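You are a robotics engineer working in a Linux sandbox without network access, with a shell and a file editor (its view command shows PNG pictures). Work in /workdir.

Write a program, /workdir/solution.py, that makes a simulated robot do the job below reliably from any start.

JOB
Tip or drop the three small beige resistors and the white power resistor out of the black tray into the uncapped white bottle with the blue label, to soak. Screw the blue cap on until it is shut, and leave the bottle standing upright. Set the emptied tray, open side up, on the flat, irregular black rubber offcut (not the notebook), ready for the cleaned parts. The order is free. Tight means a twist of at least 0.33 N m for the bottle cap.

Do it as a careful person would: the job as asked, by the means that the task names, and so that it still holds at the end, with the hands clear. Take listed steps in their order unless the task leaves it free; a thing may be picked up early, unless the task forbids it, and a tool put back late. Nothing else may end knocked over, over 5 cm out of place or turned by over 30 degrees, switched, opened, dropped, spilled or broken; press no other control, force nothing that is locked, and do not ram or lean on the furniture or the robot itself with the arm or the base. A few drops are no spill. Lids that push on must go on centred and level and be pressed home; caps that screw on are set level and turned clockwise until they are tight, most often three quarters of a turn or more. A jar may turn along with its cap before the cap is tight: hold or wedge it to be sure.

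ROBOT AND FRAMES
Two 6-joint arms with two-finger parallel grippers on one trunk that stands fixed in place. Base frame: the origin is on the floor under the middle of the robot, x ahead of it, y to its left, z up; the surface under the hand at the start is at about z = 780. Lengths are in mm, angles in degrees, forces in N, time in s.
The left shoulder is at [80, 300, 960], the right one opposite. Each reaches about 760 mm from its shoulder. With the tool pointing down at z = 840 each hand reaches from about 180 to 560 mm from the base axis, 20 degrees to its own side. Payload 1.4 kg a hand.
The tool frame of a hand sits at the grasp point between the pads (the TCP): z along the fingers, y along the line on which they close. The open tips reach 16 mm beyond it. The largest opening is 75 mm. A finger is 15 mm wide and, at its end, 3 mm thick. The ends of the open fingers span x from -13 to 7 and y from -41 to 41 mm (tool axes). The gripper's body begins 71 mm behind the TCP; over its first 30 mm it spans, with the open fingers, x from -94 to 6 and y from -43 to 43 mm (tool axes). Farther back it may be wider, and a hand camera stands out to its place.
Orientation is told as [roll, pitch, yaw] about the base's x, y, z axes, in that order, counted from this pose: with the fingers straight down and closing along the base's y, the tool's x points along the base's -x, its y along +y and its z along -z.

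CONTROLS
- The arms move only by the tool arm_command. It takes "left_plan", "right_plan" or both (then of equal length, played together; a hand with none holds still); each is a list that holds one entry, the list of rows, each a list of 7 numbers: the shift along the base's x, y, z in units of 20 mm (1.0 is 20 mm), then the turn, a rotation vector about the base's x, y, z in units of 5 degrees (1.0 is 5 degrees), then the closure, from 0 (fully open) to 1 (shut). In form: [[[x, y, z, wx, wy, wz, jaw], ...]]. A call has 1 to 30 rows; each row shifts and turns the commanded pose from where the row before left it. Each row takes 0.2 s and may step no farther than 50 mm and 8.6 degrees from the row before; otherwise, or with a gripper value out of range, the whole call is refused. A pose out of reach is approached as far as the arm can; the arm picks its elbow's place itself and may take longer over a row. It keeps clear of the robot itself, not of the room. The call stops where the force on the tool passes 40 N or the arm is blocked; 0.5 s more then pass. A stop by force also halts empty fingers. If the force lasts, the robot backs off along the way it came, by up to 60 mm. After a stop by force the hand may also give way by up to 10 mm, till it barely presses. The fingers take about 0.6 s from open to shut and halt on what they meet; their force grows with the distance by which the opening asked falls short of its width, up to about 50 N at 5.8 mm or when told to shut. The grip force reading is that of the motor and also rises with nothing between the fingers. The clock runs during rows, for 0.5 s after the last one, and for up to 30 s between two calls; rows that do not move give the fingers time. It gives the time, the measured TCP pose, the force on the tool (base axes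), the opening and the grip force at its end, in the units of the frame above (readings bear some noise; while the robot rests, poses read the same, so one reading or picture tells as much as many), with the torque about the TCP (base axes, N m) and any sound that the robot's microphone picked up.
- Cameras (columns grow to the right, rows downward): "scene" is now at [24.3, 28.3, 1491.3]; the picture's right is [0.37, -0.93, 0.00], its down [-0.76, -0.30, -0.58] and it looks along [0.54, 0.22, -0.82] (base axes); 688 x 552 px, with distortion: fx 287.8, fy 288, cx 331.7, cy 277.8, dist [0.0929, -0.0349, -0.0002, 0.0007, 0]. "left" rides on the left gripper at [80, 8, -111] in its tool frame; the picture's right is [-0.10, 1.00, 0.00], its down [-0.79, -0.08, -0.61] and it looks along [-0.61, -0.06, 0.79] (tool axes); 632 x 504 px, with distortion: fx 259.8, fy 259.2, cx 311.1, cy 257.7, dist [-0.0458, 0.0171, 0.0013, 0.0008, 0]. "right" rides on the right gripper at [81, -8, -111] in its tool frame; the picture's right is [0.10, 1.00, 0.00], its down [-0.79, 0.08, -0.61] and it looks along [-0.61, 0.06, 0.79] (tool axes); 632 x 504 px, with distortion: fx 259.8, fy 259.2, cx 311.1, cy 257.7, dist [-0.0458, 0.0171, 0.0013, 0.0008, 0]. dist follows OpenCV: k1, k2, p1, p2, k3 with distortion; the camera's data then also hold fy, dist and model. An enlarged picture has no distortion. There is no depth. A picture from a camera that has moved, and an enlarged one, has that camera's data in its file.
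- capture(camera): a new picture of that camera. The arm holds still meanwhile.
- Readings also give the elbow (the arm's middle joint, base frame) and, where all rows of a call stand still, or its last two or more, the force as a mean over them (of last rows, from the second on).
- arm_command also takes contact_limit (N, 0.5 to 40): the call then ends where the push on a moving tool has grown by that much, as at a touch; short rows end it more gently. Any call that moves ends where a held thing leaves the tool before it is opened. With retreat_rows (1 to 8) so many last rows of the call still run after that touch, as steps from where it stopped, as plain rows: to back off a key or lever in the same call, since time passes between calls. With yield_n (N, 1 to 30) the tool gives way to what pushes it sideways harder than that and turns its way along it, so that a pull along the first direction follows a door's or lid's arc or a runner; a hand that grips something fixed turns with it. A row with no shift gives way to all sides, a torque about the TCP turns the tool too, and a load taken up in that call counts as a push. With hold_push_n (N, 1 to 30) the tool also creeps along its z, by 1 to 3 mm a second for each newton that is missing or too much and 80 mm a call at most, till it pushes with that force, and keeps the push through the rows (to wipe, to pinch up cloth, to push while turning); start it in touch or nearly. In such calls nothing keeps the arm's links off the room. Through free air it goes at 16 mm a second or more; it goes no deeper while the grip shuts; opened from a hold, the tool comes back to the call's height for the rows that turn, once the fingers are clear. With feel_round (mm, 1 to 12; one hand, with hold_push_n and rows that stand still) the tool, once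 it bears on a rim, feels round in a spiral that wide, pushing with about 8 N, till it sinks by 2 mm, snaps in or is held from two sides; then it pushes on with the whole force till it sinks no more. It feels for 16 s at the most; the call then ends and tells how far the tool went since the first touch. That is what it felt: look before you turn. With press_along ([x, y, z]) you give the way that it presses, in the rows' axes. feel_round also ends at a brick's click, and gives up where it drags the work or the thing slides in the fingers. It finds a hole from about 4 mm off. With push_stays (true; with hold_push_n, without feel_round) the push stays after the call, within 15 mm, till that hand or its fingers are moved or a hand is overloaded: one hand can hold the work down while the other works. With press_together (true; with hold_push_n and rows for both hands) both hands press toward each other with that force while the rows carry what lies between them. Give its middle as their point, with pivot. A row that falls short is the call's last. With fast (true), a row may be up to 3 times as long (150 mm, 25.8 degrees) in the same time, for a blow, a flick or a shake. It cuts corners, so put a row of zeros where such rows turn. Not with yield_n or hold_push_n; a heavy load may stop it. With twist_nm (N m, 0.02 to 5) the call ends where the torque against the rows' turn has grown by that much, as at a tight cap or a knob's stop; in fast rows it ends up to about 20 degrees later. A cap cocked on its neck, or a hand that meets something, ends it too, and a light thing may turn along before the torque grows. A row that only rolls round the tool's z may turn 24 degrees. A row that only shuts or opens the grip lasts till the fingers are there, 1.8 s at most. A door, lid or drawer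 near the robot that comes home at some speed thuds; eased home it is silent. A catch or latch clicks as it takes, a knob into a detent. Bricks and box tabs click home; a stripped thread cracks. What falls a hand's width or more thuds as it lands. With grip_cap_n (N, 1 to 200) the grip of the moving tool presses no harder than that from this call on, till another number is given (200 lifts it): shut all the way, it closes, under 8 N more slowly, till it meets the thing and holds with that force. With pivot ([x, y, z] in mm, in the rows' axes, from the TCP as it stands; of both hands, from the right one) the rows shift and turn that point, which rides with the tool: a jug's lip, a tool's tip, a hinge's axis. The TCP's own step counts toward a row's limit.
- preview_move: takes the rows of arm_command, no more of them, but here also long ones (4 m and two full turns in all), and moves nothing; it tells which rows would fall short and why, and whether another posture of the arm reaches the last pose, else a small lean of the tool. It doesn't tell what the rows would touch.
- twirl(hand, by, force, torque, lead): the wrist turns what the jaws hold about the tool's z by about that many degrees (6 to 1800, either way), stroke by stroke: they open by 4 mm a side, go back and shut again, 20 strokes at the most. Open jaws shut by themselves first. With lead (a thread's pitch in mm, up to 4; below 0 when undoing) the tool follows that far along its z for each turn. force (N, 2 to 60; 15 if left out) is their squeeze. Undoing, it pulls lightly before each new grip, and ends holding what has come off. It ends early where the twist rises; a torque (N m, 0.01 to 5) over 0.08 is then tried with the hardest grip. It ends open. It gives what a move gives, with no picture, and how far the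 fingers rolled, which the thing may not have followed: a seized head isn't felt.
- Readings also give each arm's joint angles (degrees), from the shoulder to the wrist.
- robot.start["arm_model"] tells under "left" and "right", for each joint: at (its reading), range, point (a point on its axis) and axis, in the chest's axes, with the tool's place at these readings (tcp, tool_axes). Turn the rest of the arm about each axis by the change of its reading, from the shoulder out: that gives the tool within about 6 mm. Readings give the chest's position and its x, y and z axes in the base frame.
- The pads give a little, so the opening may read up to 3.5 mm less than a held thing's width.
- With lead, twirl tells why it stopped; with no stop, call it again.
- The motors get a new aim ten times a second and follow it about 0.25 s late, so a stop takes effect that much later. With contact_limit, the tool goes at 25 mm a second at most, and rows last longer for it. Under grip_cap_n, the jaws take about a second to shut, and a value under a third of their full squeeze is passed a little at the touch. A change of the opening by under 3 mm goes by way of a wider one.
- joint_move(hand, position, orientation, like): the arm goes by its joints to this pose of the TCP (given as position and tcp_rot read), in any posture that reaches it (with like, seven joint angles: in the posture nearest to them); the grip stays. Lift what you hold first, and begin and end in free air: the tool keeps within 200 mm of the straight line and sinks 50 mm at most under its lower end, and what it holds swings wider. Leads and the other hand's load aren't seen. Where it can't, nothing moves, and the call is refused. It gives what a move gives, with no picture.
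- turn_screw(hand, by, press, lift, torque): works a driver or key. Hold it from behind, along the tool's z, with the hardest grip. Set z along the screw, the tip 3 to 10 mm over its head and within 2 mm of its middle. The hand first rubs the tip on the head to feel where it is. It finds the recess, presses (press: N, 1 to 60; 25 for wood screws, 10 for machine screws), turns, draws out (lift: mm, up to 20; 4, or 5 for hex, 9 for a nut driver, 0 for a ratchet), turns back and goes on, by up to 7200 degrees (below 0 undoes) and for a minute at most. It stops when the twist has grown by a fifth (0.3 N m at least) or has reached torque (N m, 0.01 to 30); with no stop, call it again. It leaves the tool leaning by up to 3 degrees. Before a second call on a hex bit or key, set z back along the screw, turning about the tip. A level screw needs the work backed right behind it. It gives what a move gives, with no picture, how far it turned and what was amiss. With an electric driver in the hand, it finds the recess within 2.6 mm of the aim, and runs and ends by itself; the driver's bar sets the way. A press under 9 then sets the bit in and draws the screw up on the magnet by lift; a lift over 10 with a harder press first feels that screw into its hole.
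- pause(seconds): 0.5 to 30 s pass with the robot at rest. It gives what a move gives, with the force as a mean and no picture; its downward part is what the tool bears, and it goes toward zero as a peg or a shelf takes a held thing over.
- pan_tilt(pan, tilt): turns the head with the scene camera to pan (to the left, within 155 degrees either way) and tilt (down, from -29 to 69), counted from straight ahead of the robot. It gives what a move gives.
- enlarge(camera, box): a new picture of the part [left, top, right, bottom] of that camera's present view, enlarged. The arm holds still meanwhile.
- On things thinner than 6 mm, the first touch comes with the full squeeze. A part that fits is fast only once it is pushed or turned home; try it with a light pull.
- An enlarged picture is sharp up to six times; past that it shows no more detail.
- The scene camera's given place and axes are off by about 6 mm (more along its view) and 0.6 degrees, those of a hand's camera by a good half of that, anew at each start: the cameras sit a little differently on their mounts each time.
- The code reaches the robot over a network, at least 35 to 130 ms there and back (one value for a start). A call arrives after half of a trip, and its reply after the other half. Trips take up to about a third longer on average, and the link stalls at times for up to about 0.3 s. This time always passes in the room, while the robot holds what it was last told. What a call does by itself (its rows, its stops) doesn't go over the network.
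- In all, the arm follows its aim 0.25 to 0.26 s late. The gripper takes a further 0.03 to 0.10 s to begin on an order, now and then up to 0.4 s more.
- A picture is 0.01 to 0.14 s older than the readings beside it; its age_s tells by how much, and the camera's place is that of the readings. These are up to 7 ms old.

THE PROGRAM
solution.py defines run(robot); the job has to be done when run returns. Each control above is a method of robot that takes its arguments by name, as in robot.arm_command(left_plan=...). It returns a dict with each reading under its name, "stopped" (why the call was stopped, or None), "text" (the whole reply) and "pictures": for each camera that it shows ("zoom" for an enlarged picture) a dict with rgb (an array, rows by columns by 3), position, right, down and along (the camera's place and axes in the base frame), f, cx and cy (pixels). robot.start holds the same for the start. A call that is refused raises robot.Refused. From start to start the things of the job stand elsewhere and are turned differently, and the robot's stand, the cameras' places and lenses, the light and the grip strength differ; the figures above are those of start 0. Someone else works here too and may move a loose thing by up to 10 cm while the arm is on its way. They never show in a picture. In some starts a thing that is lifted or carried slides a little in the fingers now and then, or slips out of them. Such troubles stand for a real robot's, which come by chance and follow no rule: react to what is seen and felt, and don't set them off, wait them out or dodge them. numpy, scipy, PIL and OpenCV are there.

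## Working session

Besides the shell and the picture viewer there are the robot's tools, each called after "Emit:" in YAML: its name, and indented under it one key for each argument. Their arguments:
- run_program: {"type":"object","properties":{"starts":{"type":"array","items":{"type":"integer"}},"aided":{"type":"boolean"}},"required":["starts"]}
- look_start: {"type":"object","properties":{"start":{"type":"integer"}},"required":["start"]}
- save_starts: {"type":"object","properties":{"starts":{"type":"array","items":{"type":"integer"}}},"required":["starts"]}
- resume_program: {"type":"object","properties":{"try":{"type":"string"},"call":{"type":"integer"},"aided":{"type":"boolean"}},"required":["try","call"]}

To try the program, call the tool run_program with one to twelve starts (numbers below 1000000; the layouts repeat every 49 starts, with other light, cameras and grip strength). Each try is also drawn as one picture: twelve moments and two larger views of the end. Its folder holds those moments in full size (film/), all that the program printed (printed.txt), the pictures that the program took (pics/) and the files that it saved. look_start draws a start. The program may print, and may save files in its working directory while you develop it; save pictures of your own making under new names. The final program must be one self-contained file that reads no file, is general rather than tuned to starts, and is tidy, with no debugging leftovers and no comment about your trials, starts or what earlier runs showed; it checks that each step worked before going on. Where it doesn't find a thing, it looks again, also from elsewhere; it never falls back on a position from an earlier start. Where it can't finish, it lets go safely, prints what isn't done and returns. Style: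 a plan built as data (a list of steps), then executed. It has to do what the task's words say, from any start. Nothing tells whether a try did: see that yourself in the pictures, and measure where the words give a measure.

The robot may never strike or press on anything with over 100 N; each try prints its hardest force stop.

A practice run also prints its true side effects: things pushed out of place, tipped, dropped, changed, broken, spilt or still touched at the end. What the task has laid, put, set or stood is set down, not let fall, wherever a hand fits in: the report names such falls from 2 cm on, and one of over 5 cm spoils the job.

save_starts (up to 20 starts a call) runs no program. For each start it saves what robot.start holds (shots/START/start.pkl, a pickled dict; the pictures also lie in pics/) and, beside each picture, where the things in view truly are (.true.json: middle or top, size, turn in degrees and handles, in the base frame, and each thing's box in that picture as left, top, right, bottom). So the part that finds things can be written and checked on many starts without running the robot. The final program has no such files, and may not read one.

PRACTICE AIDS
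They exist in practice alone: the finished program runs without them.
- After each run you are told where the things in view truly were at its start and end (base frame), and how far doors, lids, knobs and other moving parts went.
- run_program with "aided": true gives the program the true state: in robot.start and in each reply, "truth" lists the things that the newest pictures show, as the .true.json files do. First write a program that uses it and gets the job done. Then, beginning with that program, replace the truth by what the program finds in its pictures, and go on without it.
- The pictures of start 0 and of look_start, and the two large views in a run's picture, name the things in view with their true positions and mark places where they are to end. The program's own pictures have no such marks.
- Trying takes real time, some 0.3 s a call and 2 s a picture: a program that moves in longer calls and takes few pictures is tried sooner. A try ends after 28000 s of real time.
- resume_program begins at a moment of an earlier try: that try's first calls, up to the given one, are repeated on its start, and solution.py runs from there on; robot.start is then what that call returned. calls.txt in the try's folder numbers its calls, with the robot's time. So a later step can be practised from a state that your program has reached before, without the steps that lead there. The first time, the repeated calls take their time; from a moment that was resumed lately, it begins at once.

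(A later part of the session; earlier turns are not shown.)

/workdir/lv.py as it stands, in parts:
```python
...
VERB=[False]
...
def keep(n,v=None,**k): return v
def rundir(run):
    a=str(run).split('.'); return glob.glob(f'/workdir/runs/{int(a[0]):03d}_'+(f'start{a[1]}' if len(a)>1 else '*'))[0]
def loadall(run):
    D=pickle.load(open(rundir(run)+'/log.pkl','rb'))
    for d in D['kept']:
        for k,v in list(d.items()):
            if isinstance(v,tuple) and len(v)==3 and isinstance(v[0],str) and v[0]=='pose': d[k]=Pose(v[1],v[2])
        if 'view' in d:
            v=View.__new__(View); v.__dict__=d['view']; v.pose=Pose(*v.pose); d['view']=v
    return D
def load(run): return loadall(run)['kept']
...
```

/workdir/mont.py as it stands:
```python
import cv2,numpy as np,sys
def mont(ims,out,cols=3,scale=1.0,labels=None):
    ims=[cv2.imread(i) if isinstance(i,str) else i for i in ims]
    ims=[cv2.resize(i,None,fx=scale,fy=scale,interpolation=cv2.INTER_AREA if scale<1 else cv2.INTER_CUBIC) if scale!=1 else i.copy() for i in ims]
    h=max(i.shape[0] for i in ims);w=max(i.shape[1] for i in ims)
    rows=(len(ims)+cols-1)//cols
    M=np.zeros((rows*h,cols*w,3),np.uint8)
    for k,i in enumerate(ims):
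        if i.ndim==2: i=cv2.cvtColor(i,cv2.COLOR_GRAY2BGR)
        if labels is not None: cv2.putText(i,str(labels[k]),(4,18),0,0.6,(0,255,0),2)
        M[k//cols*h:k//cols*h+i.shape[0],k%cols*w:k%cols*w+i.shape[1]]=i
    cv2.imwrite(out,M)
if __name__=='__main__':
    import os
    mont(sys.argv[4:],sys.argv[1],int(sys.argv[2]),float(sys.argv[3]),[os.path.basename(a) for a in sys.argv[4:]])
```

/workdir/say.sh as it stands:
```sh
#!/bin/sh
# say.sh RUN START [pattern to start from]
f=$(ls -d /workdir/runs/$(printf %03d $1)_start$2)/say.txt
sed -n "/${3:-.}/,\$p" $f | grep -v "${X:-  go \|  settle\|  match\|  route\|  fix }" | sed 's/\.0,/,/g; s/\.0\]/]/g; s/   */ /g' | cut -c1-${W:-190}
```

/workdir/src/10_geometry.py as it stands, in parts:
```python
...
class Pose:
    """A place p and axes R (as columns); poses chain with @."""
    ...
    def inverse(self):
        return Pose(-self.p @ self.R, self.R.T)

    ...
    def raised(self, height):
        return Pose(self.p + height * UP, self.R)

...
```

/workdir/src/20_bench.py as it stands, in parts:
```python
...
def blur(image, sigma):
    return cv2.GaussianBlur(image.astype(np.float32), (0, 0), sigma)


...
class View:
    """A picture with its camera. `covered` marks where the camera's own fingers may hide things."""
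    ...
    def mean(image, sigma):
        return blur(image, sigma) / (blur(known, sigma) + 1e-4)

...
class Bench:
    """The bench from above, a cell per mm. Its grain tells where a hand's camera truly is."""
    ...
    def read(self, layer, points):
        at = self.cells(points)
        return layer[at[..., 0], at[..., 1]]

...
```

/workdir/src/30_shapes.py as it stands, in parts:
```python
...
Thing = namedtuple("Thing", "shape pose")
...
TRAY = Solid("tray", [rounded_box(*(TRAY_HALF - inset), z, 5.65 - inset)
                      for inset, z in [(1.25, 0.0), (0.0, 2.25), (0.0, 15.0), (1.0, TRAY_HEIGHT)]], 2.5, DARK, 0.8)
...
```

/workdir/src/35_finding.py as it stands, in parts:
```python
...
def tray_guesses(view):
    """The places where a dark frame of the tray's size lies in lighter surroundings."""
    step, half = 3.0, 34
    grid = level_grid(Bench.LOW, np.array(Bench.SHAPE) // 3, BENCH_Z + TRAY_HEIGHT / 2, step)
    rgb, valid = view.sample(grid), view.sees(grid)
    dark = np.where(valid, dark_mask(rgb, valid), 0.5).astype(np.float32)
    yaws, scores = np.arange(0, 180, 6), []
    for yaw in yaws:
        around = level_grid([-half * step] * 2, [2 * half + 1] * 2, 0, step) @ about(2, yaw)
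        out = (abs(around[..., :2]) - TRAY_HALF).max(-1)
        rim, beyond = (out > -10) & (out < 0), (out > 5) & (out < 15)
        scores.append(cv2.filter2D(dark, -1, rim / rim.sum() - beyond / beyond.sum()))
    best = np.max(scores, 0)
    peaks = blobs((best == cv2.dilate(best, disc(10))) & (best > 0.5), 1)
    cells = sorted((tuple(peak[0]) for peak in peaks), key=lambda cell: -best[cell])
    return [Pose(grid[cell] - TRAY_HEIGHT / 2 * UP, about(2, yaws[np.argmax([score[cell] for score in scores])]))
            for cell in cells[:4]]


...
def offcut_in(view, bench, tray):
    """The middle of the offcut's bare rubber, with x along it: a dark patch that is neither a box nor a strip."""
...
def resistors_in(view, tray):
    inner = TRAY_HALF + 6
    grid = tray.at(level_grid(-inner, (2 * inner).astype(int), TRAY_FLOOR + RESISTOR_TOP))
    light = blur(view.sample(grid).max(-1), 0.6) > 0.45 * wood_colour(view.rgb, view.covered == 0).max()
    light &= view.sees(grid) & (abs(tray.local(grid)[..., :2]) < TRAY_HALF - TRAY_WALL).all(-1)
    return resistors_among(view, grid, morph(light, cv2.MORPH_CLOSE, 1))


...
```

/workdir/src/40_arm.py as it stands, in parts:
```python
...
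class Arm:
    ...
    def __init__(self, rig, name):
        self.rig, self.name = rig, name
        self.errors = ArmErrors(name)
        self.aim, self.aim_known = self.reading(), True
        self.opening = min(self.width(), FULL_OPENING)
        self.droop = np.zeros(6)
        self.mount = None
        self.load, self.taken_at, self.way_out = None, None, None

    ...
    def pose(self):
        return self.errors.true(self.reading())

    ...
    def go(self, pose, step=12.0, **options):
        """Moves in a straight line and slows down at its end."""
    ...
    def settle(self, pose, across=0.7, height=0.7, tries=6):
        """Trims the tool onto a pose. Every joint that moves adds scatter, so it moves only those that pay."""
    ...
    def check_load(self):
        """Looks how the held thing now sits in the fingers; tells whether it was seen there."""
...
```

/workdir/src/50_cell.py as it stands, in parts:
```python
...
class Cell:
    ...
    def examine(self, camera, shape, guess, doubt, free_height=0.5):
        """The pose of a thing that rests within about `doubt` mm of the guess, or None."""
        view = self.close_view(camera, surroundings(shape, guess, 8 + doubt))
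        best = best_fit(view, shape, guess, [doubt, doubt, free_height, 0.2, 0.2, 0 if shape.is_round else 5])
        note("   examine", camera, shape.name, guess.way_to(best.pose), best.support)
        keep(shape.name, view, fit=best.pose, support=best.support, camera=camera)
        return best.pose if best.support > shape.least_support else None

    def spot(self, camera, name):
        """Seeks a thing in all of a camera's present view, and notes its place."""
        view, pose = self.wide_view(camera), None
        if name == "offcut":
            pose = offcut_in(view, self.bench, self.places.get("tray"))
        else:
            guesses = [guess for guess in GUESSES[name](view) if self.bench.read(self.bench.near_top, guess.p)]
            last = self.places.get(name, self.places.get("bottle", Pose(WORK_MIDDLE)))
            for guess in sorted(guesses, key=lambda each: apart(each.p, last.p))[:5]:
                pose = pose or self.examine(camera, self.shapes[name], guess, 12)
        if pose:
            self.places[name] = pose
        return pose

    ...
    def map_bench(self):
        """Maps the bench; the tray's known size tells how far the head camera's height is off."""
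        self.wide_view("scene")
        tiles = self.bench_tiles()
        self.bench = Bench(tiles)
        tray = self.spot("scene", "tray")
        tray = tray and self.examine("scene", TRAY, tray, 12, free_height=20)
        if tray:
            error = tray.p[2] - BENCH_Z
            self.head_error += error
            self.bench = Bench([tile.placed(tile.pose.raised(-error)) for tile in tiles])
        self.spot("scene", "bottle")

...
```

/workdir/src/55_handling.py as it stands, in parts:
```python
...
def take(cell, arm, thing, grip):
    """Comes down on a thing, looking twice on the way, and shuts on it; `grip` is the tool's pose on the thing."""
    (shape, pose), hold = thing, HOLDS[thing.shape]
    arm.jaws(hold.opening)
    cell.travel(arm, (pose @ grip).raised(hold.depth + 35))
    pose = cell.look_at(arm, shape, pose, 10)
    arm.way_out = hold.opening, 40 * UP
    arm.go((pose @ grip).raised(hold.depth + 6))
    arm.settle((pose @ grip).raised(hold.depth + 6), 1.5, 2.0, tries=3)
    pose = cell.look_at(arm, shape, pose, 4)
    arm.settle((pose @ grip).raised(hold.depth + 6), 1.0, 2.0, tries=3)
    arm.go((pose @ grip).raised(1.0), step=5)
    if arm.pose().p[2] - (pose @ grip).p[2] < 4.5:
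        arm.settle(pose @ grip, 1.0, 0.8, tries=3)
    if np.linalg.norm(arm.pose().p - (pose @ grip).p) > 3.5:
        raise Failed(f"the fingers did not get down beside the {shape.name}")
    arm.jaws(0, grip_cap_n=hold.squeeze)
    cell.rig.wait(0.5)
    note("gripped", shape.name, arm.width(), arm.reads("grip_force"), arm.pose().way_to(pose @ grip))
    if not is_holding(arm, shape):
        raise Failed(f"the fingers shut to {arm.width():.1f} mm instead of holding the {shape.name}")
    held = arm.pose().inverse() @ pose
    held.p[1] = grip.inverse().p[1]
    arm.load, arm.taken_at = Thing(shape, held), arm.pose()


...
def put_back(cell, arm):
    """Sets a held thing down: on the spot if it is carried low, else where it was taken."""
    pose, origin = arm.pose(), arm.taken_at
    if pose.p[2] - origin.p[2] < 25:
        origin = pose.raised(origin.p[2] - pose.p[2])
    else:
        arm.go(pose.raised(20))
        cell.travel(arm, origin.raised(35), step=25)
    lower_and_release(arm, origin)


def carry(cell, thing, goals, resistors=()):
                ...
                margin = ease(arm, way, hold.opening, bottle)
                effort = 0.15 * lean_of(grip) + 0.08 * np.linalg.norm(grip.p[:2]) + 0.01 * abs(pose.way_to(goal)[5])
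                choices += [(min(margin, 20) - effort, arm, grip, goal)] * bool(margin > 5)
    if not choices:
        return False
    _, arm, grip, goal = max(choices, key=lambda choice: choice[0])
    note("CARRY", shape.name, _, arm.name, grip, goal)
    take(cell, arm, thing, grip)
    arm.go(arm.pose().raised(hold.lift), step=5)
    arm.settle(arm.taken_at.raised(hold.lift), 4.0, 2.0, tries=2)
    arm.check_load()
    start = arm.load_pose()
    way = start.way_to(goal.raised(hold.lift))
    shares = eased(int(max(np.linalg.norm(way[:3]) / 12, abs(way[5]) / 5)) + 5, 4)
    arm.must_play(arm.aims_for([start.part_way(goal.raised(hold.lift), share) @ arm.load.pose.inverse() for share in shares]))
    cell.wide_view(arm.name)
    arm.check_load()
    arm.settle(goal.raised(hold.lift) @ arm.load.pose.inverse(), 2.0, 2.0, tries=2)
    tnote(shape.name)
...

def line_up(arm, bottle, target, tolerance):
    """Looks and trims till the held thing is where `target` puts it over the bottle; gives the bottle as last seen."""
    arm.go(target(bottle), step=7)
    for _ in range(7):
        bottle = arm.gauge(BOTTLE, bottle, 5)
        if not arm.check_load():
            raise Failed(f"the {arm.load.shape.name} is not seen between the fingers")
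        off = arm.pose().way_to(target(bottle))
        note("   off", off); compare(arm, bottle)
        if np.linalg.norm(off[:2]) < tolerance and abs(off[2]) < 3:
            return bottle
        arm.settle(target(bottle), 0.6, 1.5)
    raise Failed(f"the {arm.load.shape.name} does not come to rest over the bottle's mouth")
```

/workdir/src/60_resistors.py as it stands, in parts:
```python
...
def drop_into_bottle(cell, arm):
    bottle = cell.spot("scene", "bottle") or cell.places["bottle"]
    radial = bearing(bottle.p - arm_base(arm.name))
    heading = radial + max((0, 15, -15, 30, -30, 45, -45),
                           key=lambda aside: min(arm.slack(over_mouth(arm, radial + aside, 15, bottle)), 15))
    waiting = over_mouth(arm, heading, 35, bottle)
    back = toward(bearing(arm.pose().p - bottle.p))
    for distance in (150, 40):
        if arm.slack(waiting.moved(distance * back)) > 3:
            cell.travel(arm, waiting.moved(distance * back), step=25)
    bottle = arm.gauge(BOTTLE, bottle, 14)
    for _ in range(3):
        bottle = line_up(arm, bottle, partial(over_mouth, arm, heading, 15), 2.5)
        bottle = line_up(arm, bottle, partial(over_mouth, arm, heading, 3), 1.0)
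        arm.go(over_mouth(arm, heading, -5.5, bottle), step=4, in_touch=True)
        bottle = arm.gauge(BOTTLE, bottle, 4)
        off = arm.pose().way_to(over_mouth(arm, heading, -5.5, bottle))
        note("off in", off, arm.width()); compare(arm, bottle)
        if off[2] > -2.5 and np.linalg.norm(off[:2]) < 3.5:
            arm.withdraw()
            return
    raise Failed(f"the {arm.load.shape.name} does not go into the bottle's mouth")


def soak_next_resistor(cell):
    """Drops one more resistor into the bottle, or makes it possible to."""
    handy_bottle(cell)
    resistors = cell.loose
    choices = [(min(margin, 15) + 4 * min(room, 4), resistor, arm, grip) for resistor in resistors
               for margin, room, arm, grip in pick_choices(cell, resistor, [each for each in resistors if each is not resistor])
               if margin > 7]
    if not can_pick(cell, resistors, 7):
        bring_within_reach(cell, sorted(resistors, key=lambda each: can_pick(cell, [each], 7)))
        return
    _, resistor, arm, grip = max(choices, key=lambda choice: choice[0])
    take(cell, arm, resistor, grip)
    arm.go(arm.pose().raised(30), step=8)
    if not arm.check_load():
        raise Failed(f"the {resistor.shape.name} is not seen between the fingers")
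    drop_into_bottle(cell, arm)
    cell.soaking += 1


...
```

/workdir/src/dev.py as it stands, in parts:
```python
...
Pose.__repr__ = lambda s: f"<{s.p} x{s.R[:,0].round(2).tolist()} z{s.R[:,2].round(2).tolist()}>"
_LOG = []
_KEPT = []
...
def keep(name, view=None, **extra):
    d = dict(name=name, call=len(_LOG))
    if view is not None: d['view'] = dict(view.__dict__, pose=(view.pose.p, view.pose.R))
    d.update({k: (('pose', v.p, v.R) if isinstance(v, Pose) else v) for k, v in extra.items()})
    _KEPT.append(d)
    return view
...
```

```bash
cd /workdir && cat > t14.py <<'E'
from lv import *
VERB[0]=True
for run in ['10.16','10.37']:
    D=loadall(run);L=D['kept']
    tray=[l['fit'] for l in L if l['name']=='tray'][-1]
    v=[l['view'] for l in L if l['name']=='res'][0]
    t=time.time(); r=resistors_in(v,tray); print(len(r),time.time()-t)
    B=Bench([l['view'] for l in L if l['name']=='map']); t=time.time()
    print(offcut_in([l['view'] for l in L if l['name']=='scene'][1],B,tray),time.time()-t,[t['centre'] for t in D['truth'] if 'offc' in t['name'] or 'tray' in t['name']],tray)
E
python t14.py
```

```text
   resistor power resistor 0.99784946 Fit(pose=<[ 481.  -217.3  789. ] x[-0.48, 0.88, -0.0] z[0.0, 0.0, 1.0]>, support=0.9758064516129032)
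   resistor small resistor 0.99999994 Fit(pose=<[ 502.9 -205.2  788.5] x[-0.48, 0.88, 0.0] z[0.0, 0.0, 1.0]>, support=0.9841269841269841)
   resistor small resistor 0.99999994 Fit(pose=<[ 524.9 -193.3  788.5] x[-0.48, 0.88, 0.0] z[0.0, 0.0, 1.0]>, support=0.9692307692307692)
   resistor small resistor 0.99470896 Fit(pose=<[ 459.  -229.2  788.5] x[-0.48, 0.88, 0.0] z[0.0, 0.0, 1.0]>, support=0.9682539682539683)
4 0.5149271488189697
   offcut? 13569 106.53877258300781 215.90768432617188 0.7785444672475469
<[453.1 -17.8 782. ] x[1.0, -0.05, 0.0] z[0.0, 0.0, 1.0]> 0.580277681350708 [[488.0, -207.0, 788.0], [455.0, -24.0, 781.0]] <[ 485.4 -214.8  780. ] x[0.88, 0.48, 0.0] z[-0.0, 0.0, 1.0]>Traceback (most recent call last):
  File "/workdir/t14.py", line 6, in <module>
    v=[l['view'] for l in L if l['name']=='res'][0]
      ~~~~~~~~~~~~~~~~~~~~~~~~~~~~~~~~~~~~~~~~~~^^^
IndexError: list index out of range
```

Emit:
run_program:
  starts: [37,0]
  aided: true

```text
start 37: the program ran to its end; ended at 995 s after 704 calls; force stops 0; side effects: none; picture: runs/015_start37/film.png
truly, at the start (base frame, mm): small resistor middle [480.0, -123.0, 788.0], turned 153.0 degrees; alcohol bottle middle [382.0, 211.0, 852.0], turned 95.0 degrees; small resistor middle [469.0, -145.0, 788.0], turned 153.0 degrees; small resistor middle [446.0, -190.0, 788.0], turned 153.0 degrees; power resistor middle [458.0, -167.0, 789.0], turned 153.0 degrees; screw tray middle [460.0, -163.0, 788.0], turned 153.0 degrees; antistatic rubber offcut middle [405.0, 14.0, 781.0], turned -90.0 degrees; bottle cap middle [470.0, 160.0, 787.0], turned -90.0 degrees; nine volt battery middle [660.0, -194.0, 804.0], turned -102.0 degrees; marker pen middle [645.0, 146.0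, 789.0], turned 28.0 degrees; blackened fuse middle [620.0, -500.0, 783.0], turned 10.0 degrees; empty antistatic bag middle [450.0, 0.0, 784.0], turned -52.0 degrees; notebook middle [720.0, 336.0, 786.0], turned -77.0 degrees; glass fuse middle [630.0, -600.0, 783.0], turned -20.0 degrees; lithium cell middle [797.0, -333.0, 794.0], turned -86.0 degrees; cross screwdriver middle [730.0, -64.0, 795.0], turned -28.0 degrees
truly, at the end (base frame, mm): small resistor middle [475.0, -92.0, 788.0], turned 156.0 degrees; alcohol bottle middle [382.0, 212.0, 852.0], turned 95.0 degrees; small resistor middle [472.0, -135.0, 788.0], turned 153.0 degrees; small resistor middle [451.0, -176.0, 788.0], turned 153.0 degrees; power resistor middle [462.0, -155.0, 789.0], turned 155.0 degrees; screw tray middle [464.0, -151.0, 788.0], turned 154.0 degrees; antistatic rubber offcut middle [405.0, 14.0, 781.0], turned -90.0 degrees
Trying to drop the resistors into the bottle: the power resistor is not seen between the fingers.
Trying to drop the resistors into the bottle: the power resistor is not seen between the fingers.
Trying to drop the resistors into the bottle: the power resistor is not seen between the fingers.
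Trying to drop the resistors into the bottle: the small resistor is not seen between the fingers.
Trying to drop the resistors into the bottle: the small resistor is not seen between the fingers.
Trying to drop the resistors into the bottle: the small resistor is not seen between the fingers.
Trying to drop the resistors into the bottle: the small resistor is not seen between the fingers.
Trying to drop the resistors into the bottle: the small resistor is not seen between the fingers.
Trying to drop the resistors into the bottle: the small resistor is not seen between the fingers.
Trying to drop the resistors into the bottle: the small resistor is not seen between the fingers.
Trying to drop the resistors into the bottle: the small resistor is not seen between the fingers.
Trying to drop the resistors into the bottle: the small resistor is not seen between the fingers.
Trying to drop the resistors into the bottle: the fingers did not get down beside the small resistor.
Trying to drop the resistors into the bottle: the fingers did not get down beside the small resistor.
Not done: drop the resistors into the bottle; lay the cap on the bottle; screw the cap tight; set the tray on the rubber offcut.

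start 0: the program ran to its end; ended at 1446 s after 935 calls; force stops 0; side effects: none; picture: runs/015_start0/film.png
truly, at the start (base frame, mm): small resistor middle [558.0, -128.0, 788.0], turned 69.0 degrees; alcohol bottle middle [513.0, 228.0, 852.0], turned -81.0 degrees; small resistor middle [535.0, -119.0, 788.0], turned 69.0 degrees; small resistor middle [488.0, -101.0, 788.0], turned 69.0 degrees; power resistor middle [511.0, -110.0, 789.0], turned 69.0 degrees; screw tray middle [516.0, -112.0, 788.0], turned 69.0 degrees; antistatic rubber offcut middle [455.0, 73.0, 781.0], turned -90.0 degrees; bottle cap middle [520.0, 160.0, 787.0], turned -90.0 degrees; empty antistatic bag middle [500.0, 59.0, 784.0], turned -52.0 degrees; marker pen middle [695.0, 205.0, 789.0], turned 28.0 degrees; nine volt battery middle [710.0, -135.0, 804.0], turned -102.0 degrees; notebook middle [770.0, 395.0, 786.0], turned -77.0 degrees; glass fuse middle [680.0, -600.0, 783.0], turned -20.0 degrees; pliers middle [773.0, 113.0, 788.0], turned 18.0 degrees
truly, at the end (base frame, mm): small resistor middle [533.0, -108.0, 788.0], turned 100.0 degrees; alcohol bottle middle [442.0, 251.0, 852.0], turned -80.0 degrees; small resistor middle [521.0, -110.0, 788.0], turned 105.0 degrees; small resistor middle [459.0, -120.0, 788.0], turned 100.0 degrees; power resistor middle [494.0, -121.0, 793.0], turned 102.0 degrees; screw tray middle [489.0, -114.0, 788.0], turned 100.0 degrees; antistatic rubber offcut middle [455.0, 73.0, 781.0], turned -90.0 degrees
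Trying to drop the resistors into the bottle: the power resistor is not seen between the fingers.
Trying to drop the resistors into the bottle: the power resistor is not seen between the fingers.
Trying to drop the resistors into the bottle: the power resistor is not seen between the fingers.
Trying to drop the resistors into the bottle: the power resistor is not seen between the fingers.
Trying to drop the resistors into the bottle: the power resistor is not seen between the fingers.
Trying to drop the resistors into the bottle: the power resistor is not seen between the fingers.
Trying to drop the resistors into the bottle: the power resistor is not seen between the fingers.
Trying to drop the resistors into the bottle: the power resistor is not seen between the fingers.
Trying to drop the resistors into the bottle: the power resistor is not seen between the fingers.
Trying to drop the resistors into the bottle: the power resistor is not seen between the fingers.
Trying to drop the resistors into the bottle: the power resistor is not seen between the fingers.
Trying to drop the resistors into the bottle: the power resistor is not seen between the fingers.
Trying to drop the resistors into the bottle: the right camera does not see the bottle where it was.
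Not done: drop the resistors into the bottle; lay the cap on the bottle; screw the cap tight; set the tray on the rubber offcut.
```

```bash
cd /workdir; for s in 37 0; do echo == $s; grep "ACT\|FAILED\|SAFE\|CARRY\|STANCE\|>>\|Error\|off in\|NO FIX" runs/015_start$s/say.txt | cut -c1-200; done
```

```text
== 37
[0] ACT find the things and calibrate the hands
[67] ACT drop the resistors into the bottle
[106] FAILED the power resistor is not seen between the fingers
[117] ACT drop the resistors into the bottle
[157] FAILED the power resistor is not seen between the fingers
[170] ACT drop the resistors into the bottle
[210] FAILED the power resistor is not seen between the fingers
[222] ACT drop the resistors into the bottle
[257] FAILED the small resistor is not seen between the fingers
[268] ACT drop the resistors into the bottle
[309] FAILED the small resistor is not seen between the fingers
[320] ACT drop the resistors into the bottle
[358] FAILED the small resistor is not seen between the fingers
[371] ACT drop the resistors into the bottle
[406] FAILED the small resistor is not seen between the fingers
[420] ACT drop the resistors into the bottle
[454] FAILED the small resistor is not seen between the fingers
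[465] ACT drop the resistors into the bottle
[496] FAILED the small resistor is not seen between the fingers
[509] ACT drop the resistors into the bottle
[547] FAILED the small resistor is not seen between the fingers
[561] ACT drop the resistors into the bottle
[601] FAILED the small resistor is not seen between the fingers
[613] ACT drop the resistors into the bottle
[651] FAILED the small resistor is not seen between the fingers
[663] ACT drop the resistors into the bottle
[677] FAILED the fingers did not get down beside the small resistor
[684] ACT drop the resistors into the bottle
[697] FAILED the fingers did not get down beside the small resistor
== 0
[0] ACT find the things and calibrate the hands
[88] ACT drop the resistors into the bottle
[91] CARRY bottle 14.9 left <[ -7.5   0.  146. ] x[-0.87, 0.0, -0.5] z[0.5, 0.0, -0.87]> <[436.2 255.8 780.2] x[1.0, 0.0, 0.0] z[0.0, 0.0, 1.0]>
[128] CARRY tray 15.89 right <[26.5 39.5 22. ] x[1.0, -0.0, 0.0] z[0.0, 0.0, -1.0]> <[ 490.1 -105.3  779.3] x[-0.99, -0.17, 0.0] z[0.0, 0.0, 1.0]>
[171] ACT drop the resistors into the bottle
[207] FAILED the power resistor is not seen between the fingers
[227] ACT drop the resistors into the bottle
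[262] FAILED the power resistor is not seen between the fingers
[282] ACT drop the resistors into the bottle
[326] FAILED the power resistor is not seen between the fingers
[347] ACT drop the resistors into the bottle
[393] FAILED the power resistor is not seen between the fingers
[412] ACT drop the resistors into the bottle
[458] FAILED the power resistor is not seen between the fingers
[477] ACT drop the resistors into the bottle
[512] FAILED the power resistor is not seen between the fingers
[532] ACT drop the resistors into the bottle
[571] FAILED the power resistor is not seen between the fingers
[592] ACT drop the resistors into the bottle
[627] FAILED the power resistor is not seen between the fingers
[647] ACT drop the resistors into the bottle
[683] FAILED the power resistor is not seen between the fingers
[704] ACT drop the resistors into the bottle
[737] FAILED the power resistor is not seen between the fingers
[757] ACT drop the resistors into the bottle
[803] FAILED the power resistor is not seen between the fingers
[823] ACT drop the resistors into the bottle
[865] FAILED the power resistor is not seen between the fingers
[886] ACT drop the resistors into the bottle
[914] FAILED the right camera does not see the bottle where it was
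```

```bash
cd /workdir && ./say.sh 15 37 | awk -F'[][]' '$2>66 && $2<116'; echo; ./say.sh 15 0 | awk -F'[][]' '$2>88 && $2<210' | grep -v "resistor .* Fit"; cat > lk.py <<'E'
from lv import *
L=load(sys.argv[1]); print(' '.join(f"{i}:{l['name']}@{l['call']}" for i,l in enumerate(L) if int(sys.argv[2])<=l['call']<=int(sys.argv[3])))
E
python lk.py 15.37 80 110; python lk.py 15.37 240 260; python lk.py 15.0 130 210; du -sh runs
```

```text
[67] resistor power resistor 1.0 Fit(pose=<[ 456.2 -176.4 789. ] x[-0.89, 0.46, -0] z[-0, -0, 1]>, support=0.9915966386554622)
[67] resistor small resistor 1.0 Fit(pose=<[ 467.5 -154.1 788.5] x[-0.89, 0.45, 0] z[-0, -0, 1]>, support=1.0)
[67] resistor small resistor 1.0 Fit(pose=<[ 478.8 -131.9 788.5] x[-0.89, 0.45, 0] z[0, -0, 1]>, support=0.7419354838709677)
[67] resistor small resistor 1.0 Fit(pose=<[ 444.8 -198.8 788.6] x[-0.89, 0.46, -0] z[0, 0, 1]>, support=1.0)
[67] LOOSE [Thing(shape=<<run_path>.Resistor object at 0x7fbf38015590>, pose=<[ 456.2 -176.4 789. ] x[-0.89, 0.46, -0] z[-0, -0, 1]>), Thing(shape=<<run_path>.Resistor object at 0x7fbf3800cc
[67] ACT drop the resistors into the bottle
[69] examine scene bottle [ 0.7 -0.3 0.2 -0.2 -0. 0. ] 0.78
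[69] found bottle <[381.1 202. 780.2] x[1, 0, 0] z[-0, 0, 1]>
[74] examine right power resistor [-0. 0.2 0.3 -0.1 0.1 0.2] 0.99
[79] examine right power resistor [-0.3 0.1 0.3 -0.1 0.1 -0. ] 0.98
[84] gripped power resistor 8.9 36.3 [-0.9 -0.9 0.3 -0.2 0.3 0. ]
[86] in hand 8.9 [-0.9 -0.1 11.7] [ 0.6 -0.1 -0.9 0.1 1.8 0.2] 0.95
[88] examine scene bottle [ 0.8 -0.4 0.2 -0.2 -0. 0. ] 0.79
[92] gauge bottle [-4. -0.5 0.5 0.1 0.4 0. ] 1.0
[95] gauge bottle [-0.3 0.4 -1.3 -0.1 0.3 -0. ] 0.96
[96] in hand 8.9 [-1.3 -0.1 12.5] [-0.4 -0. 0.8 0. -0.1 0.1] 0.95
[96] off [-0.1 -1. -3.4 -0.1 0.4 0.2]
[96] COMPARE power resistor true [ 1.4 -0.3 42. ] true-seen [ 0.1 -0.3 -0.4] 92 0
[101] gauge bottle [-0.8 0.2 0.6 -0. -0.1 0. ] 1.0
[102] in hand 8.9 [-1.4 -0.1 12.6] [-0.1 0. 0.1 0. -0.2 0. ] 0.95
[102] off [-1.3 0.7 0.6 0. 0.6 0.9]
[102] COMPARE power resistor true [ 0.3 -2.2 39. ] true-seen [-0.2 -0.3 0.5] 92 0
[105] gauge bottle [ 0.6 -0.1 -0.6 0. 0. 0. ] 0.99
[106] in hand 8.9 [-1.3 -0.1 12.6] [ 0. -0. -0. 0. -0. -0.] 0.5
[106] FAILED the power resistor is not seen between the fingers

[90] examine scene bottle [-0.3 0.1 0.2 0.1 0.1 0. ] 0.78
[90] found bottle <[508.2 231.8 780.2] x[1, 0, -0] z[0, -0, 1]>
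[91] CARRY bottle 14.9 left <[ -7.5 0. 146. ] x[-0.87, 0, -0.5] z[0.5, 0, -0.87]> <[436.2 255.8 780.2] x[1, 0, 0] z[0, 0, 1]>
[96] examine left bottle [ 0.1 1.3 0.3 -0. -0. 0. ] 0.88
[103] examine left bottle [-0.3 -0. -0. -0. -0. 0. ] 0.87
[108] gripped bottle 25.6 40.1 [ 1.2 -0.3 3.2 0. -0.6 -0.5]
[112] in hand 25.6 [ 62.5 0.4 129.4] [-0.2 0.4 0.8 -0.1 -0.5 0.1] 0.78
[116] in hand 25.6 [ 62.3 0.4 129.5] [-0.2 0.1 0.1 -0. -0.1 0. ] 0.81
[118] TRUTH [('alcohol', [439, 252, 859], -81, 1), ('bottle ', [520, 160, 787], -90, 0)]
[124] TRUTH [('alcohol', [442, 251, 852], -80, 0), ('bottle ', [520, 160, 787], -90, 0), ('empty a', [500, 59, 784], -52, 0)]
[127] examine scene bottle [-0.1 0.1 0.2 0. 0. 0. ] 0.76
[127] found bottle <[437.9 254.6 780.2] x[1, 0, -0] z[0, -0, 1]>
[128] CARRY tray 15.89 right <[26.5 39.5 22. ] x[1, -0, 0] z[0, 0, -1]> <[ 490.1 -105.3 779.3] x[-0.99, -0.17, 0] z[0, 0, 1]>
[134] examine right tray [ 0. -0.5 -0.5 -0. 0. -0. ] 1.0
[140] examine right tray [-0. 0.1 0.1 0. 0. -0. ] 1.0
[144] gripped tray 2.1 50.4 [ 0.4 -0.6 0.3 0.1 -0.4 -0.2]
[148] in hand 2.1 [-27.1 39.7 21.7] [ 0.2 0.2 0.3 0.1 0.1 -0.3] 1.0
[152] in hand 2.1 [-27.1 39.8 21.8] [ 0. 0.1 0.1 0. 0.1 -0. ] 1.0
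[154] TRUTH [('screw t', [491, -113, 804], 99, 0), ('cell tr', [850, -370, 788], -86, 0)]
[158] TRUTH [('screw t', [491, -112, 788], 100, 0), ('empty a', [500, 59, 784], -52, 0), ('cell tr', [850, -370, 788], -86, 0)]
[162] examine scene tray [-0.2 -0.6 -0.1 -0. 0.1 -2.5] 0.53
[163] examine scene tray [ 1.5 -4.4 0. 0. -0.1 1.2] 0.55
[164] examine scene tray [-0.2 -2.9 0. 0. -0. 1.1] 0.5
[165] examine scene tray [-4.1 -1.9 0. 0. 0. 1.1] 0.49
[169] examine right tray [ 0.3 0.7 -0.8 -0. 0.1 -2. ] 0.99
[170] found tray <[ 489.3 -105.3 779.2] x[0.98, 0.17, -0] z[0, 0, 1]>
[171] LOOSE [Thing(shape=<<run_path>.Resistor object at 0x7f4c0d6b9590>, pose=<[ 484.1 -108. 788.2] x[-0.17, 0.99, 0] z[0, -0, 1]>), Thing(shape=<<run_path>.Resistor object at 0x7f4c0d6b0c20
[171] ACT drop the resistors into the bottle
[173] examine scene bottle [ 0. -0.1 0.2 0. 0.1 0. ] 0.77
[173] found bottle <[437.9 254.6 780.2] x[1, 0, -0] z[0, -0, 1]>
[179] examine right power resistor [-0.8 0.3 0.1 0. -0.1 -0. ] 1.0
[183] examine right power resistor [ 0.1 -0.2 0.2 -0. -0.1 -0. ] 1.0
[191] gripped power resistor 9.0 39.4 [-2.1 -1.3 -0.2 -0.6 0.3 0.3]
[193] in hand 9.0 [ 0.6 -0.3 10.1] [ 1.6 -0.3 -3. 0.3 3.1 -0.1] 1.0
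[195] examine scene bottle [ 0.6 -1.1 0.2 0. 0.1 0. ] 0.78
[199] gauge bottle [-1.3 -0.1 1.8 0. 0.1 0. ] 0.94
[202] gauge bottle [ 0.1 2.1 0.2 -0. 0.2 -0. ] 0.95
[203] in hand 9.0 [ 0.4 -0.2 10.6] [-0.2 0.1 0.4 0.1 -0.1 0.1] 0.98
[203] off [ 0.3 1.9 -2.3 -0.6 0. -0. ]
[203] COMPARE power resistor true [-0.8 -0.6 42. ] true-seen [0.9 0.3 0.6] 93 0
[206] gauge bottle [ 0.2 0.2 0.1 0.1 0.1 -0. ] 0.98
[207] in hand 9.0 [ 0.5 -0.2 10.5] [ 0.1 -0. -0.1 0. 0.2 -0. ] 0.44
[207] FAILED the power resistor is not seen between the fingers
41:held@86 42:scene@87 43:bottle@88 44:bottle@92 45:bottle@95 46:held@96 47:bottle@101 48:held@102 49:bottle@105 50:held@106
98:held@243 99:scene@244 100:bottle@245 101:bottle@249 102:bottle@252 103:held@253 104:bottle@256 105:held@257
63:wide@133 64:tray@134 65:wide@139 66:tray@140 67:held@148 68:wide@151 69:held@152 70:scene@161 71:tray@162 72:tray@163 73:tray@164 74:tray@165 75:wide@168 76:tray@169 77:res@171 78:scene@172 79:bottle@173 80:wide@178 81:power resistor@179 82:wide@182 83:power resistor@183 84:held@193 85:scene@194 86:bottle@195 87:bottle@199 88:bottle@202 89:held@203 90:bottle@206 91:held@207
2.1G	runs
```

```bash
cd /workdir && python lv.py 15.0 3 0.75 70 71 66 89 90 91; df -h /workdir | tail -1
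```

```text
/dev/vda        252G  3.6G   78G   5% /
```

View /workdir/v/a.png

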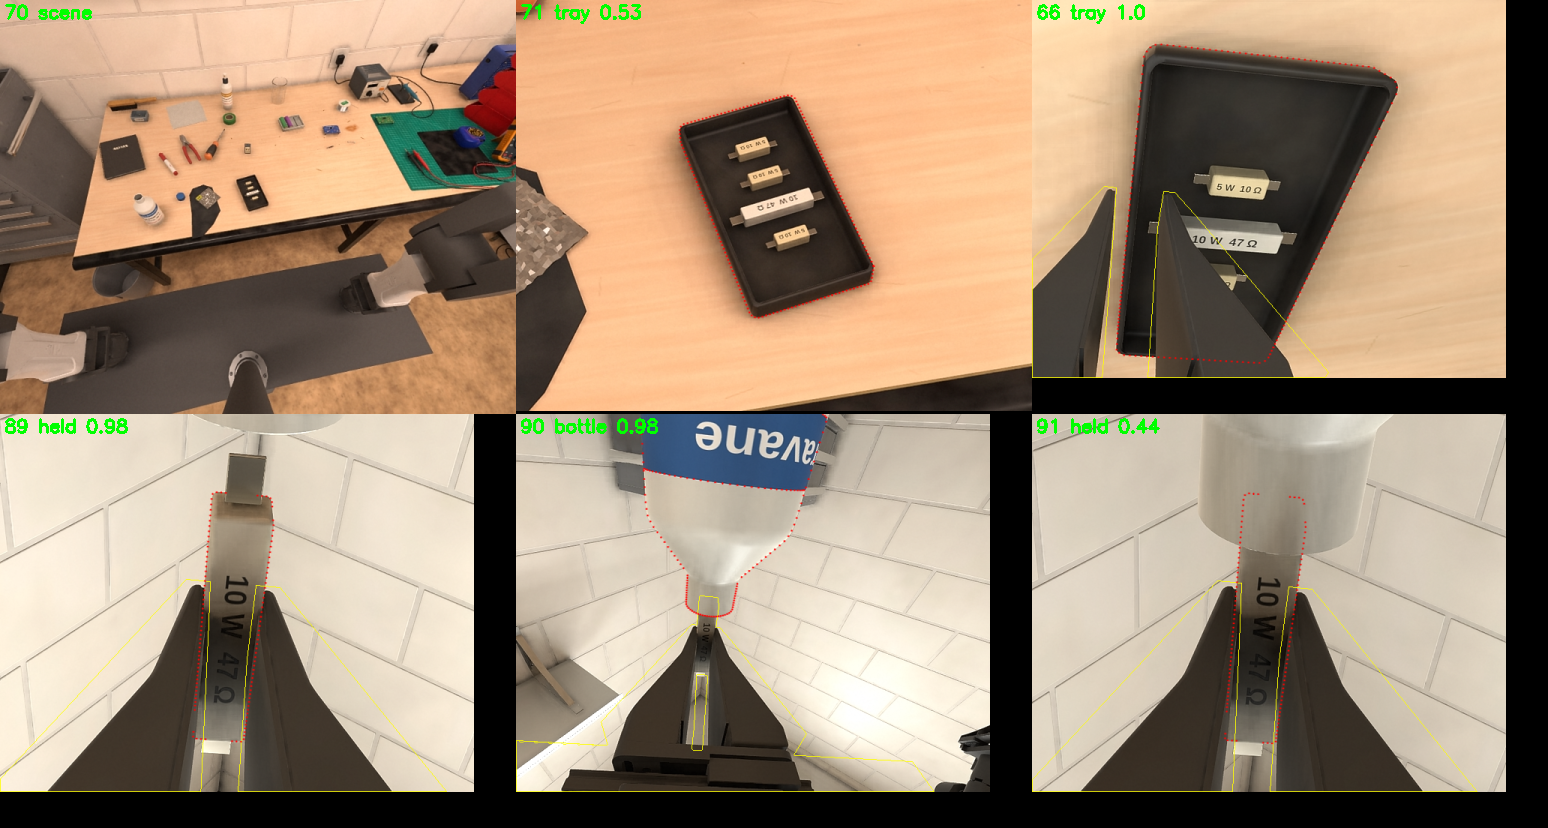

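```bash
cd /workdir && X='  go \|  settle\|  route' ./say.sh 15 0 | awk -F'[][]' '$2<88' | grep -v "resistor .* Fit"; X='  match\|  route' ./say.sh 15 0 | awk -F'[][]' '$2>178 && $2<192 || $2>206 && $2<216';  grep "COMPARE" runs/015*/say.txt | sed 's/.*true-seen//' | tr -d '[]' | python -c "
import sys,numpy as np
a=np.array([l.split() for l in sys.stdin],float);print(len(a),a.mean(0),a.std(0),abs(a).max(0))"
```

```text
[0] ACT find the things and calibrate the hands
[15] examine scene tray [-2.3 0.2 -0.1 0. 0. -1.9] 0.59
[16] examine scene tray [-0.2 -2.9 0. 0. -0. 1.1] 0.51
[17] examine scene tray [ 1.5 -4.4 0. 0. -0. 1.2] 0.55
[18] examine scene tray [-4.1 -1.9 0. 0. 0. 1.1] 0.48
[20] examine scene bottle [ 2.9 2.4 -0. 0. -0. 0. ] 0.09
[21] examine scene bottle [-0.5 0.4 0.2 0.1 0.1 0. ] 0.78
[25] tips left [ 0.2 -0.1 0.6 0.1 0.1 -0.2] 0.25
[29] tips left [ 0.1 -0.1 0.7 0.2 0.1 -0.2] 0.31
[32] match 0.65 [0. 0. 0.]
[32] fix left [-3.9 6.9 2.6 1.5 0.4 0.7]
[35] match 0.61 [0, 0, 0]
[35] fix left [ 0.2 -0.5 -1. 0.6 -0.2 -0.1]
[38] match 0.66 [0, 0, 0]
[38] fix left [ 0.6 -2.9 -0.7 -0.3 0.2 -0.1]
[43] tips right [-0.4 0.1 0.5 -0.1 -0. 0.1] 0.22
[47] tips right [-0.5 0.1 0.6 -0.1 -0. 0.1] 0.29
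[50] match 0.81 [0. 0. 0.]
[50] fix right [-0.2 -0.7 1.3 -1. 0.3 -0.1]
[53] match 0.83 [0, 0, 0]
[53] fix right [-1.7 1.9 -0.8 0.2 -0.3 0.3]
[56] match 0.78 [0, 0, 0]
[56] fix right [-1.9 -0.1 -2. -0.2 -0. -0.1]
[60] examine scene tray [-0.2 -2.9 0. 0. -0. 1.1] 0.51
[61] examine scene tray [ 1.5 -4.4 0. 0. -0. 1.3] 0.55
[62] examine scene tray [-2.3 0.2 -0.1 0. 0. -1.9] 0.59
[63] examine scene tray [-4.1 -1.9 0. 0. 0. 1.1] 0.48
[66] match 0.66 [0, 0, 0]
[66] fix left [ 0.1 1.3 0.8 -0. -0. 0.1]
[67] examine left tray [-2.3 2.8 0. -0. 0. 3. ] 0.31
[68] examine left tray [6.4 4.2 0.1 0. 0. 1.3] 0.59
[69] examine left tray [ 4.7 3.7 0. -0. 0. -4.7] 0.57
[70] examine left tray [ 1.2 -1. -0.7 0.3 0.1 -2.3] 1.0
[71] found tray <[ 514.2 -107. 779.3] x[-0.94, 0.35, 0] z[0, -0, 1]>
[72] offcut? 13075 105.72 210.79 0.78
[72] found offcut <[442.6 91.5 782. ] x[1, -0.03, 0] z[0, 0, 1]>
[74] examine scene bottle [-0.2 -0.2 0.2 0.1 0.1 0. ] 0.78
[74] found bottle <[508.2 231.8 780.2] x[1, 0, -0] z[0, -0, 1]>
[76] examine scene cap [-12.8 -10.2 -0. -0. -0. 0. ] 0.34
[77] examine scene cap [-2.7 -1.4 -0. 0. -0. 0. ] 0.96
[77] found cap <[516.1 164.9 780. ] x[1, -0, 0] z[-0, -0, 1]>
[79] examine scene tray [-2.3 0.2 -0.1 0. 0. -1.9] 0.59
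[80] examine scene tray [ 1.5 -4.4 0. 0. -0. 1.2] 0.54
[81] examine scene tray [-0.2 -2.9 0. 0. -0. 1. ] 0.5
[82] examine scene tray [-4.1 -1.9 0. 0. 0. 1.1] 0.48
[85] match 0.85 [0, 0, 0]
[85] fix right [ 1. 1.9 -0.1 0.3 -0.2 -0.1]
[86] examine right tray [-1.9 0.7 -0.7 -0.1 0.1 -2.2] 0.83
[87] found tray <[ 514.1 -105.3 779.3] x[-0.94, 0.35, 0] z[0, 0, 1]>
[179] examine right power resistor [-0.8 0.3 0.1 0. -0.1 -0. ] 1.0
[180] go [-0.1 1.2 1.2 0.3 -0.1 0.3]
[180] settle [-0.1 1.2 1.2 0.3 -0.1 0.3]
[182] fix right [-0.3 -0.2 0.2 0.1 0. 0. ]
[183] examine right power resistor [ 0.1 -0.2 0.2 -0. -0.1 -0. ] 1.0
[183] settle [ 0.3 1.2 1.3 0.3 -0.3 0.3]
[184] settle [ 1.1 1.4 2.2 0.1 -0.6 -0.3]
[185] settle [ 1.2 1. 2.1 0.1 -0.3 0.6]
[187] go [ 1.4 1.1 0.6 -0.1 -0.3 0.3]
[187] settle [ 1.4 1.1 -0.4 -0.1 -0.3 0.3]
[188] settle [ 1.4 0.7 1.1 -0.1 -0.3 0.2]
[189] settle [-0.2 -0.1 0.3 -0.3 -0.1 0.2]
[191] gripped power resistor 9.0 39.4 [-2.1 -1.3 -0.2 -0.6 0.3 0.3]
[207] in hand 9.0 [ 0.5 -0.2 10.5] [ 0.1 -0. -0.1 0. 0.2 -0. ] 0.44
[207] FAILED the power resistor is not seen between the fingers
[208] go [-0.5 -0.2 1. 0. 0. -0.1]
[210] go [-1. -2.2 -1. -0.2 0.6 -0.5]
[210] settle [-1. -2.2 -1. -0.2 0.6 -0.5]
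[211] settle [-0.4 -1.4 -0.1 0.1 0.5 -0. ]
[212] go [ 0.8 0.6 -0.2 0.3 -0.2 -0.2]
35 [ 6.82857143e-01 -3.42857143e-02 -4.74285714e-01  9.19142857e+01
  0.00000000e+00] [0.69672118 0.40351517 1.95511678 1.07892615 0.        ] [ 3.8  0.9  5.8 94.   0. ]
```

```bash
cd /workdir && cat > ed.py <<'E'
def sub(f,a,b,c=1):
    f='/workdir/src/'+f if '/' not in f else f
    s=open(f).read(); assert a in s,(f,a); open(f,'w').write(s.replace(a,b,c))
def between(f,a,b,new):
    f='/workdir/src/'+f
    s=open(f).read(); i=s.index(a); j=s.index(b,i) if b else len(s); open(f,'w').write(s[:i]+new+s[j:])
E
python - <<'E'
from ed import *
sub('50_cell.py','''        tray = self.spot("scene", "tray")
        tray = tray and self.examine("scene", TRAY, tray, 12, free_height=20)
''','''        tray = self.spot("scene", "tray", free_height=20)
''')
sub('50_cell.py','''            self.head_error += error
''','''            self.head_error, self.places["tray"] = self.head_error + error, tray.raised(-error)
''')
sub('50_cell.py','def spot(self, camera, name):','def spot(self, camera, name, free_height=1.0):')
sub('50_cell.py','self.shapes[name], guess, 12)','self.shapes[name], guess, 12, free_height)')
sub('35_finding.py','    best = np.max(scores, 0)\n','    best = blur(np.max(scores, 0), 1.0)\n')
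sub('35_finding.py','(best > 0.5)','(best > 0.45)')
sub('55_handling.py','def line_up(arm, bottle, target, tolerance):','def line_up(arm, bottle, target, tolerance, load_in_view=True):')
sub('55_handling.py','        if not arm.check_load():','        if load_in_view and not arm.check_load():')
sub('60_resistors.py','heading, 3), 1.0)','heading, 3), 1.0, load_in_view=False)')
sub('55_handling.py','arm.load, arm.taken_at = Thing(shape, held), arm.pose()','arm.load, arm.taken_from = Thing(shape, held), pose')
sub('55_handling.py','pose, origin = arm.pose(), arm.taken_at','pose, origin = arm.pose(), arm.taken_from @ arm.load.pose.inverse()')
sub('55_handling.py','''    arm.go(arm.pose().raised(hold.lift), step=5)
    arm.settle(arm.taken_at.raised(hold.lift), 4.0, 2.0, tries=2)
''','''    lifted = arm.pose().raised(hold.lift)
    arm.go(lifted, step=5)
    arm.settle(lifted, 4.0, 2.0, tries=2)
''')
sub('40_arm.py','self.taken_at','self.taken_from')
sub('dev.py',"d['view'] = dict(view.__dict__, pose=(view.pose.p, view.pose.R))","d['view'] = dict(view.__dict__, pose=(view.pose.p, view.pose.R), rgb=cv2.imencode('.png', view.rgb)[1], covered=cv2.imencode('.png', view.covered)[1])")
sub('dev.py',"_LOG = []","Solid.__repr__ = lambda s: s.name\n_LOG = []")
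sub('./lv.py',"v.pose=Pose(*v.pose); d['view']=v","""v.pose=Pose(*v.pose); d['view']=v
            if v.rgb.ndim<3: v._rgb=v.__dict__.pop('rgb'); v._covered=v.__dict__.pop('covered')""")
sub('./lv.py',"def rundir(","""def _lazy(s,k):
    if k in('rgb','covered'): s.__dict__[k]=cv2.imdecode(s.__dict__['_'+k],-1); return s.__dict__[k]
    raise AttributeError(k)
View.__getattr__=_lazy
def rundir(""")
E
rm -f runs/00[3-9]_*/pics/* ; ./b.sh; cat > sum.sh <<'E'
#!/bin/sh
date
for d in /workdir/runs/$(printf %03d $1)_start*; do echo "== $d"; grep "${2:-FAILED\|SAFE\|CARRY\|STANCE\|>>\|Error\|NO FIX}" $d/say.txt | sed 's/np.float64//g; s/np.int64//g; s/   */ /g' | cut -c1-${W:-170}; done
E
chmod +x sum.sh
```

```text
(no output)
```

Emit:
run_program:
  starts: [0,19]
  aided: true

```text
start 0: the program ran to its end; ended at 757 s after 543 calls; force stops 0; side effects: alcohol was pushed out of place; picture: runs/016_start0/film.png
truly, at the start (base frame, mm): small resistor middle [558.0, -128.0, 788.0], turned 69.0 degrees; alcohol bottle middle [513.0, 228.0, 852.0], turned -81.0 degrees; small resistor middle [535.0, -119.0, 788.0], turned 69.0 degrees; small resistor middle [488.0, -101.0, 788.0], turned 69.0 degrees; power resistor middle [511.0, -110.0, 789.0], turned 69.0 degrees; screw tray middle [516.0, -112.0, 788.0], turned 69.0 degrees; antistatic rubber offcut middle [455.0, 73.0, 781.0], turned -90.0 degrees; bottle cap middle [520.0, 160.0, 787.0], turned -90.0 degrees; empty antistatic bag middle [500.0, 59.0, 784.0], turned -52.0 degrees; marker pen middle [695.0, 205.0, 789.0], turned 28.0 degrees; nine volt battery middle [710.0, -135.0, 804.0], turned -102.0 degrees; notebook middle [770.0, 395.0, 786.0], turned -77.0 degrees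; glass fuse middle [680.0, -600.0, 783.0], turned -20.0 degrees; pliers middle [773.0, 113.0, 788.0], turned 18.0 degrees
truly, at the end (base frame, mm): alcohol bottle middle [431.0, 240.0, 852.0], turned -79.0 degrees; screw tray middle [440.0, 88.0, 793.0], turned 88.0 degrees; antistatic rubber offcut middle [455.0, 74.0, 781.0], turned -90.0 degrees
truly, parts that move: spray button slides from 0 (shut) to 6 (open) mm: -0 at the start, -0 to -0 on the way, -0 at the end
Done.

start 19: the program ran to its end; ended at 740 s after 555 calls; force stops 0; side effects: none; picture: runs/016_start19/film.png
truly, at the start (base frame, mm): small resistor middle [247.0, -354.0, 788.0], turned -114.0 degrees; alcohol bottle middle [571.0, -42.0, 852.0], turned 36.0 degrees; small resistor middle [270.0, -364.0, 788.0], turned -114.0 degrees; small resistor middle [315.0, -385.0, 788.0], turned -114.0 degrees; power resistor middle [292.0, -375.0, 789.0], turned -114.0 degrees; screw tray middle [288.0, -373.0, 788.0], turned -114.0 degrees; antistatic rubber offcut middle [430.0, -284.0, 781.0], turned -135.0 degrees; empty antistatic bag middle [452.0, -326.0, 784.0], turned -97.0 degrees; bottle cap middle [552.0, -255.0, 787.0], turned -135.0 degrees; marker pen middle [693.0, -361.0, 789.0], turned -17.0 degrees; cross screwdriver middle [605.0, -569.0, 795.0], turned -73.0 degrees
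truly, at the end (base frame, mm): alcohol bottle middle [496.0, -140.0, 852.0], turned 30.0 degrees; screw tray middle [433.0, -264.0, 793.0], turned -137.0 degrees; antistatic rubber offcut middle [430.0, -284.0, 781.0], turned -135.0 degrees; glass fuse middle [127.0, -905.0, 783.0], turned -65.0 degrees
Trying to drop the resistors into the bottle: the right hand was stopped: stopped in row 1 (right hand): the held thing left the tool; the commanded pose is now the measured one.
Done.
```

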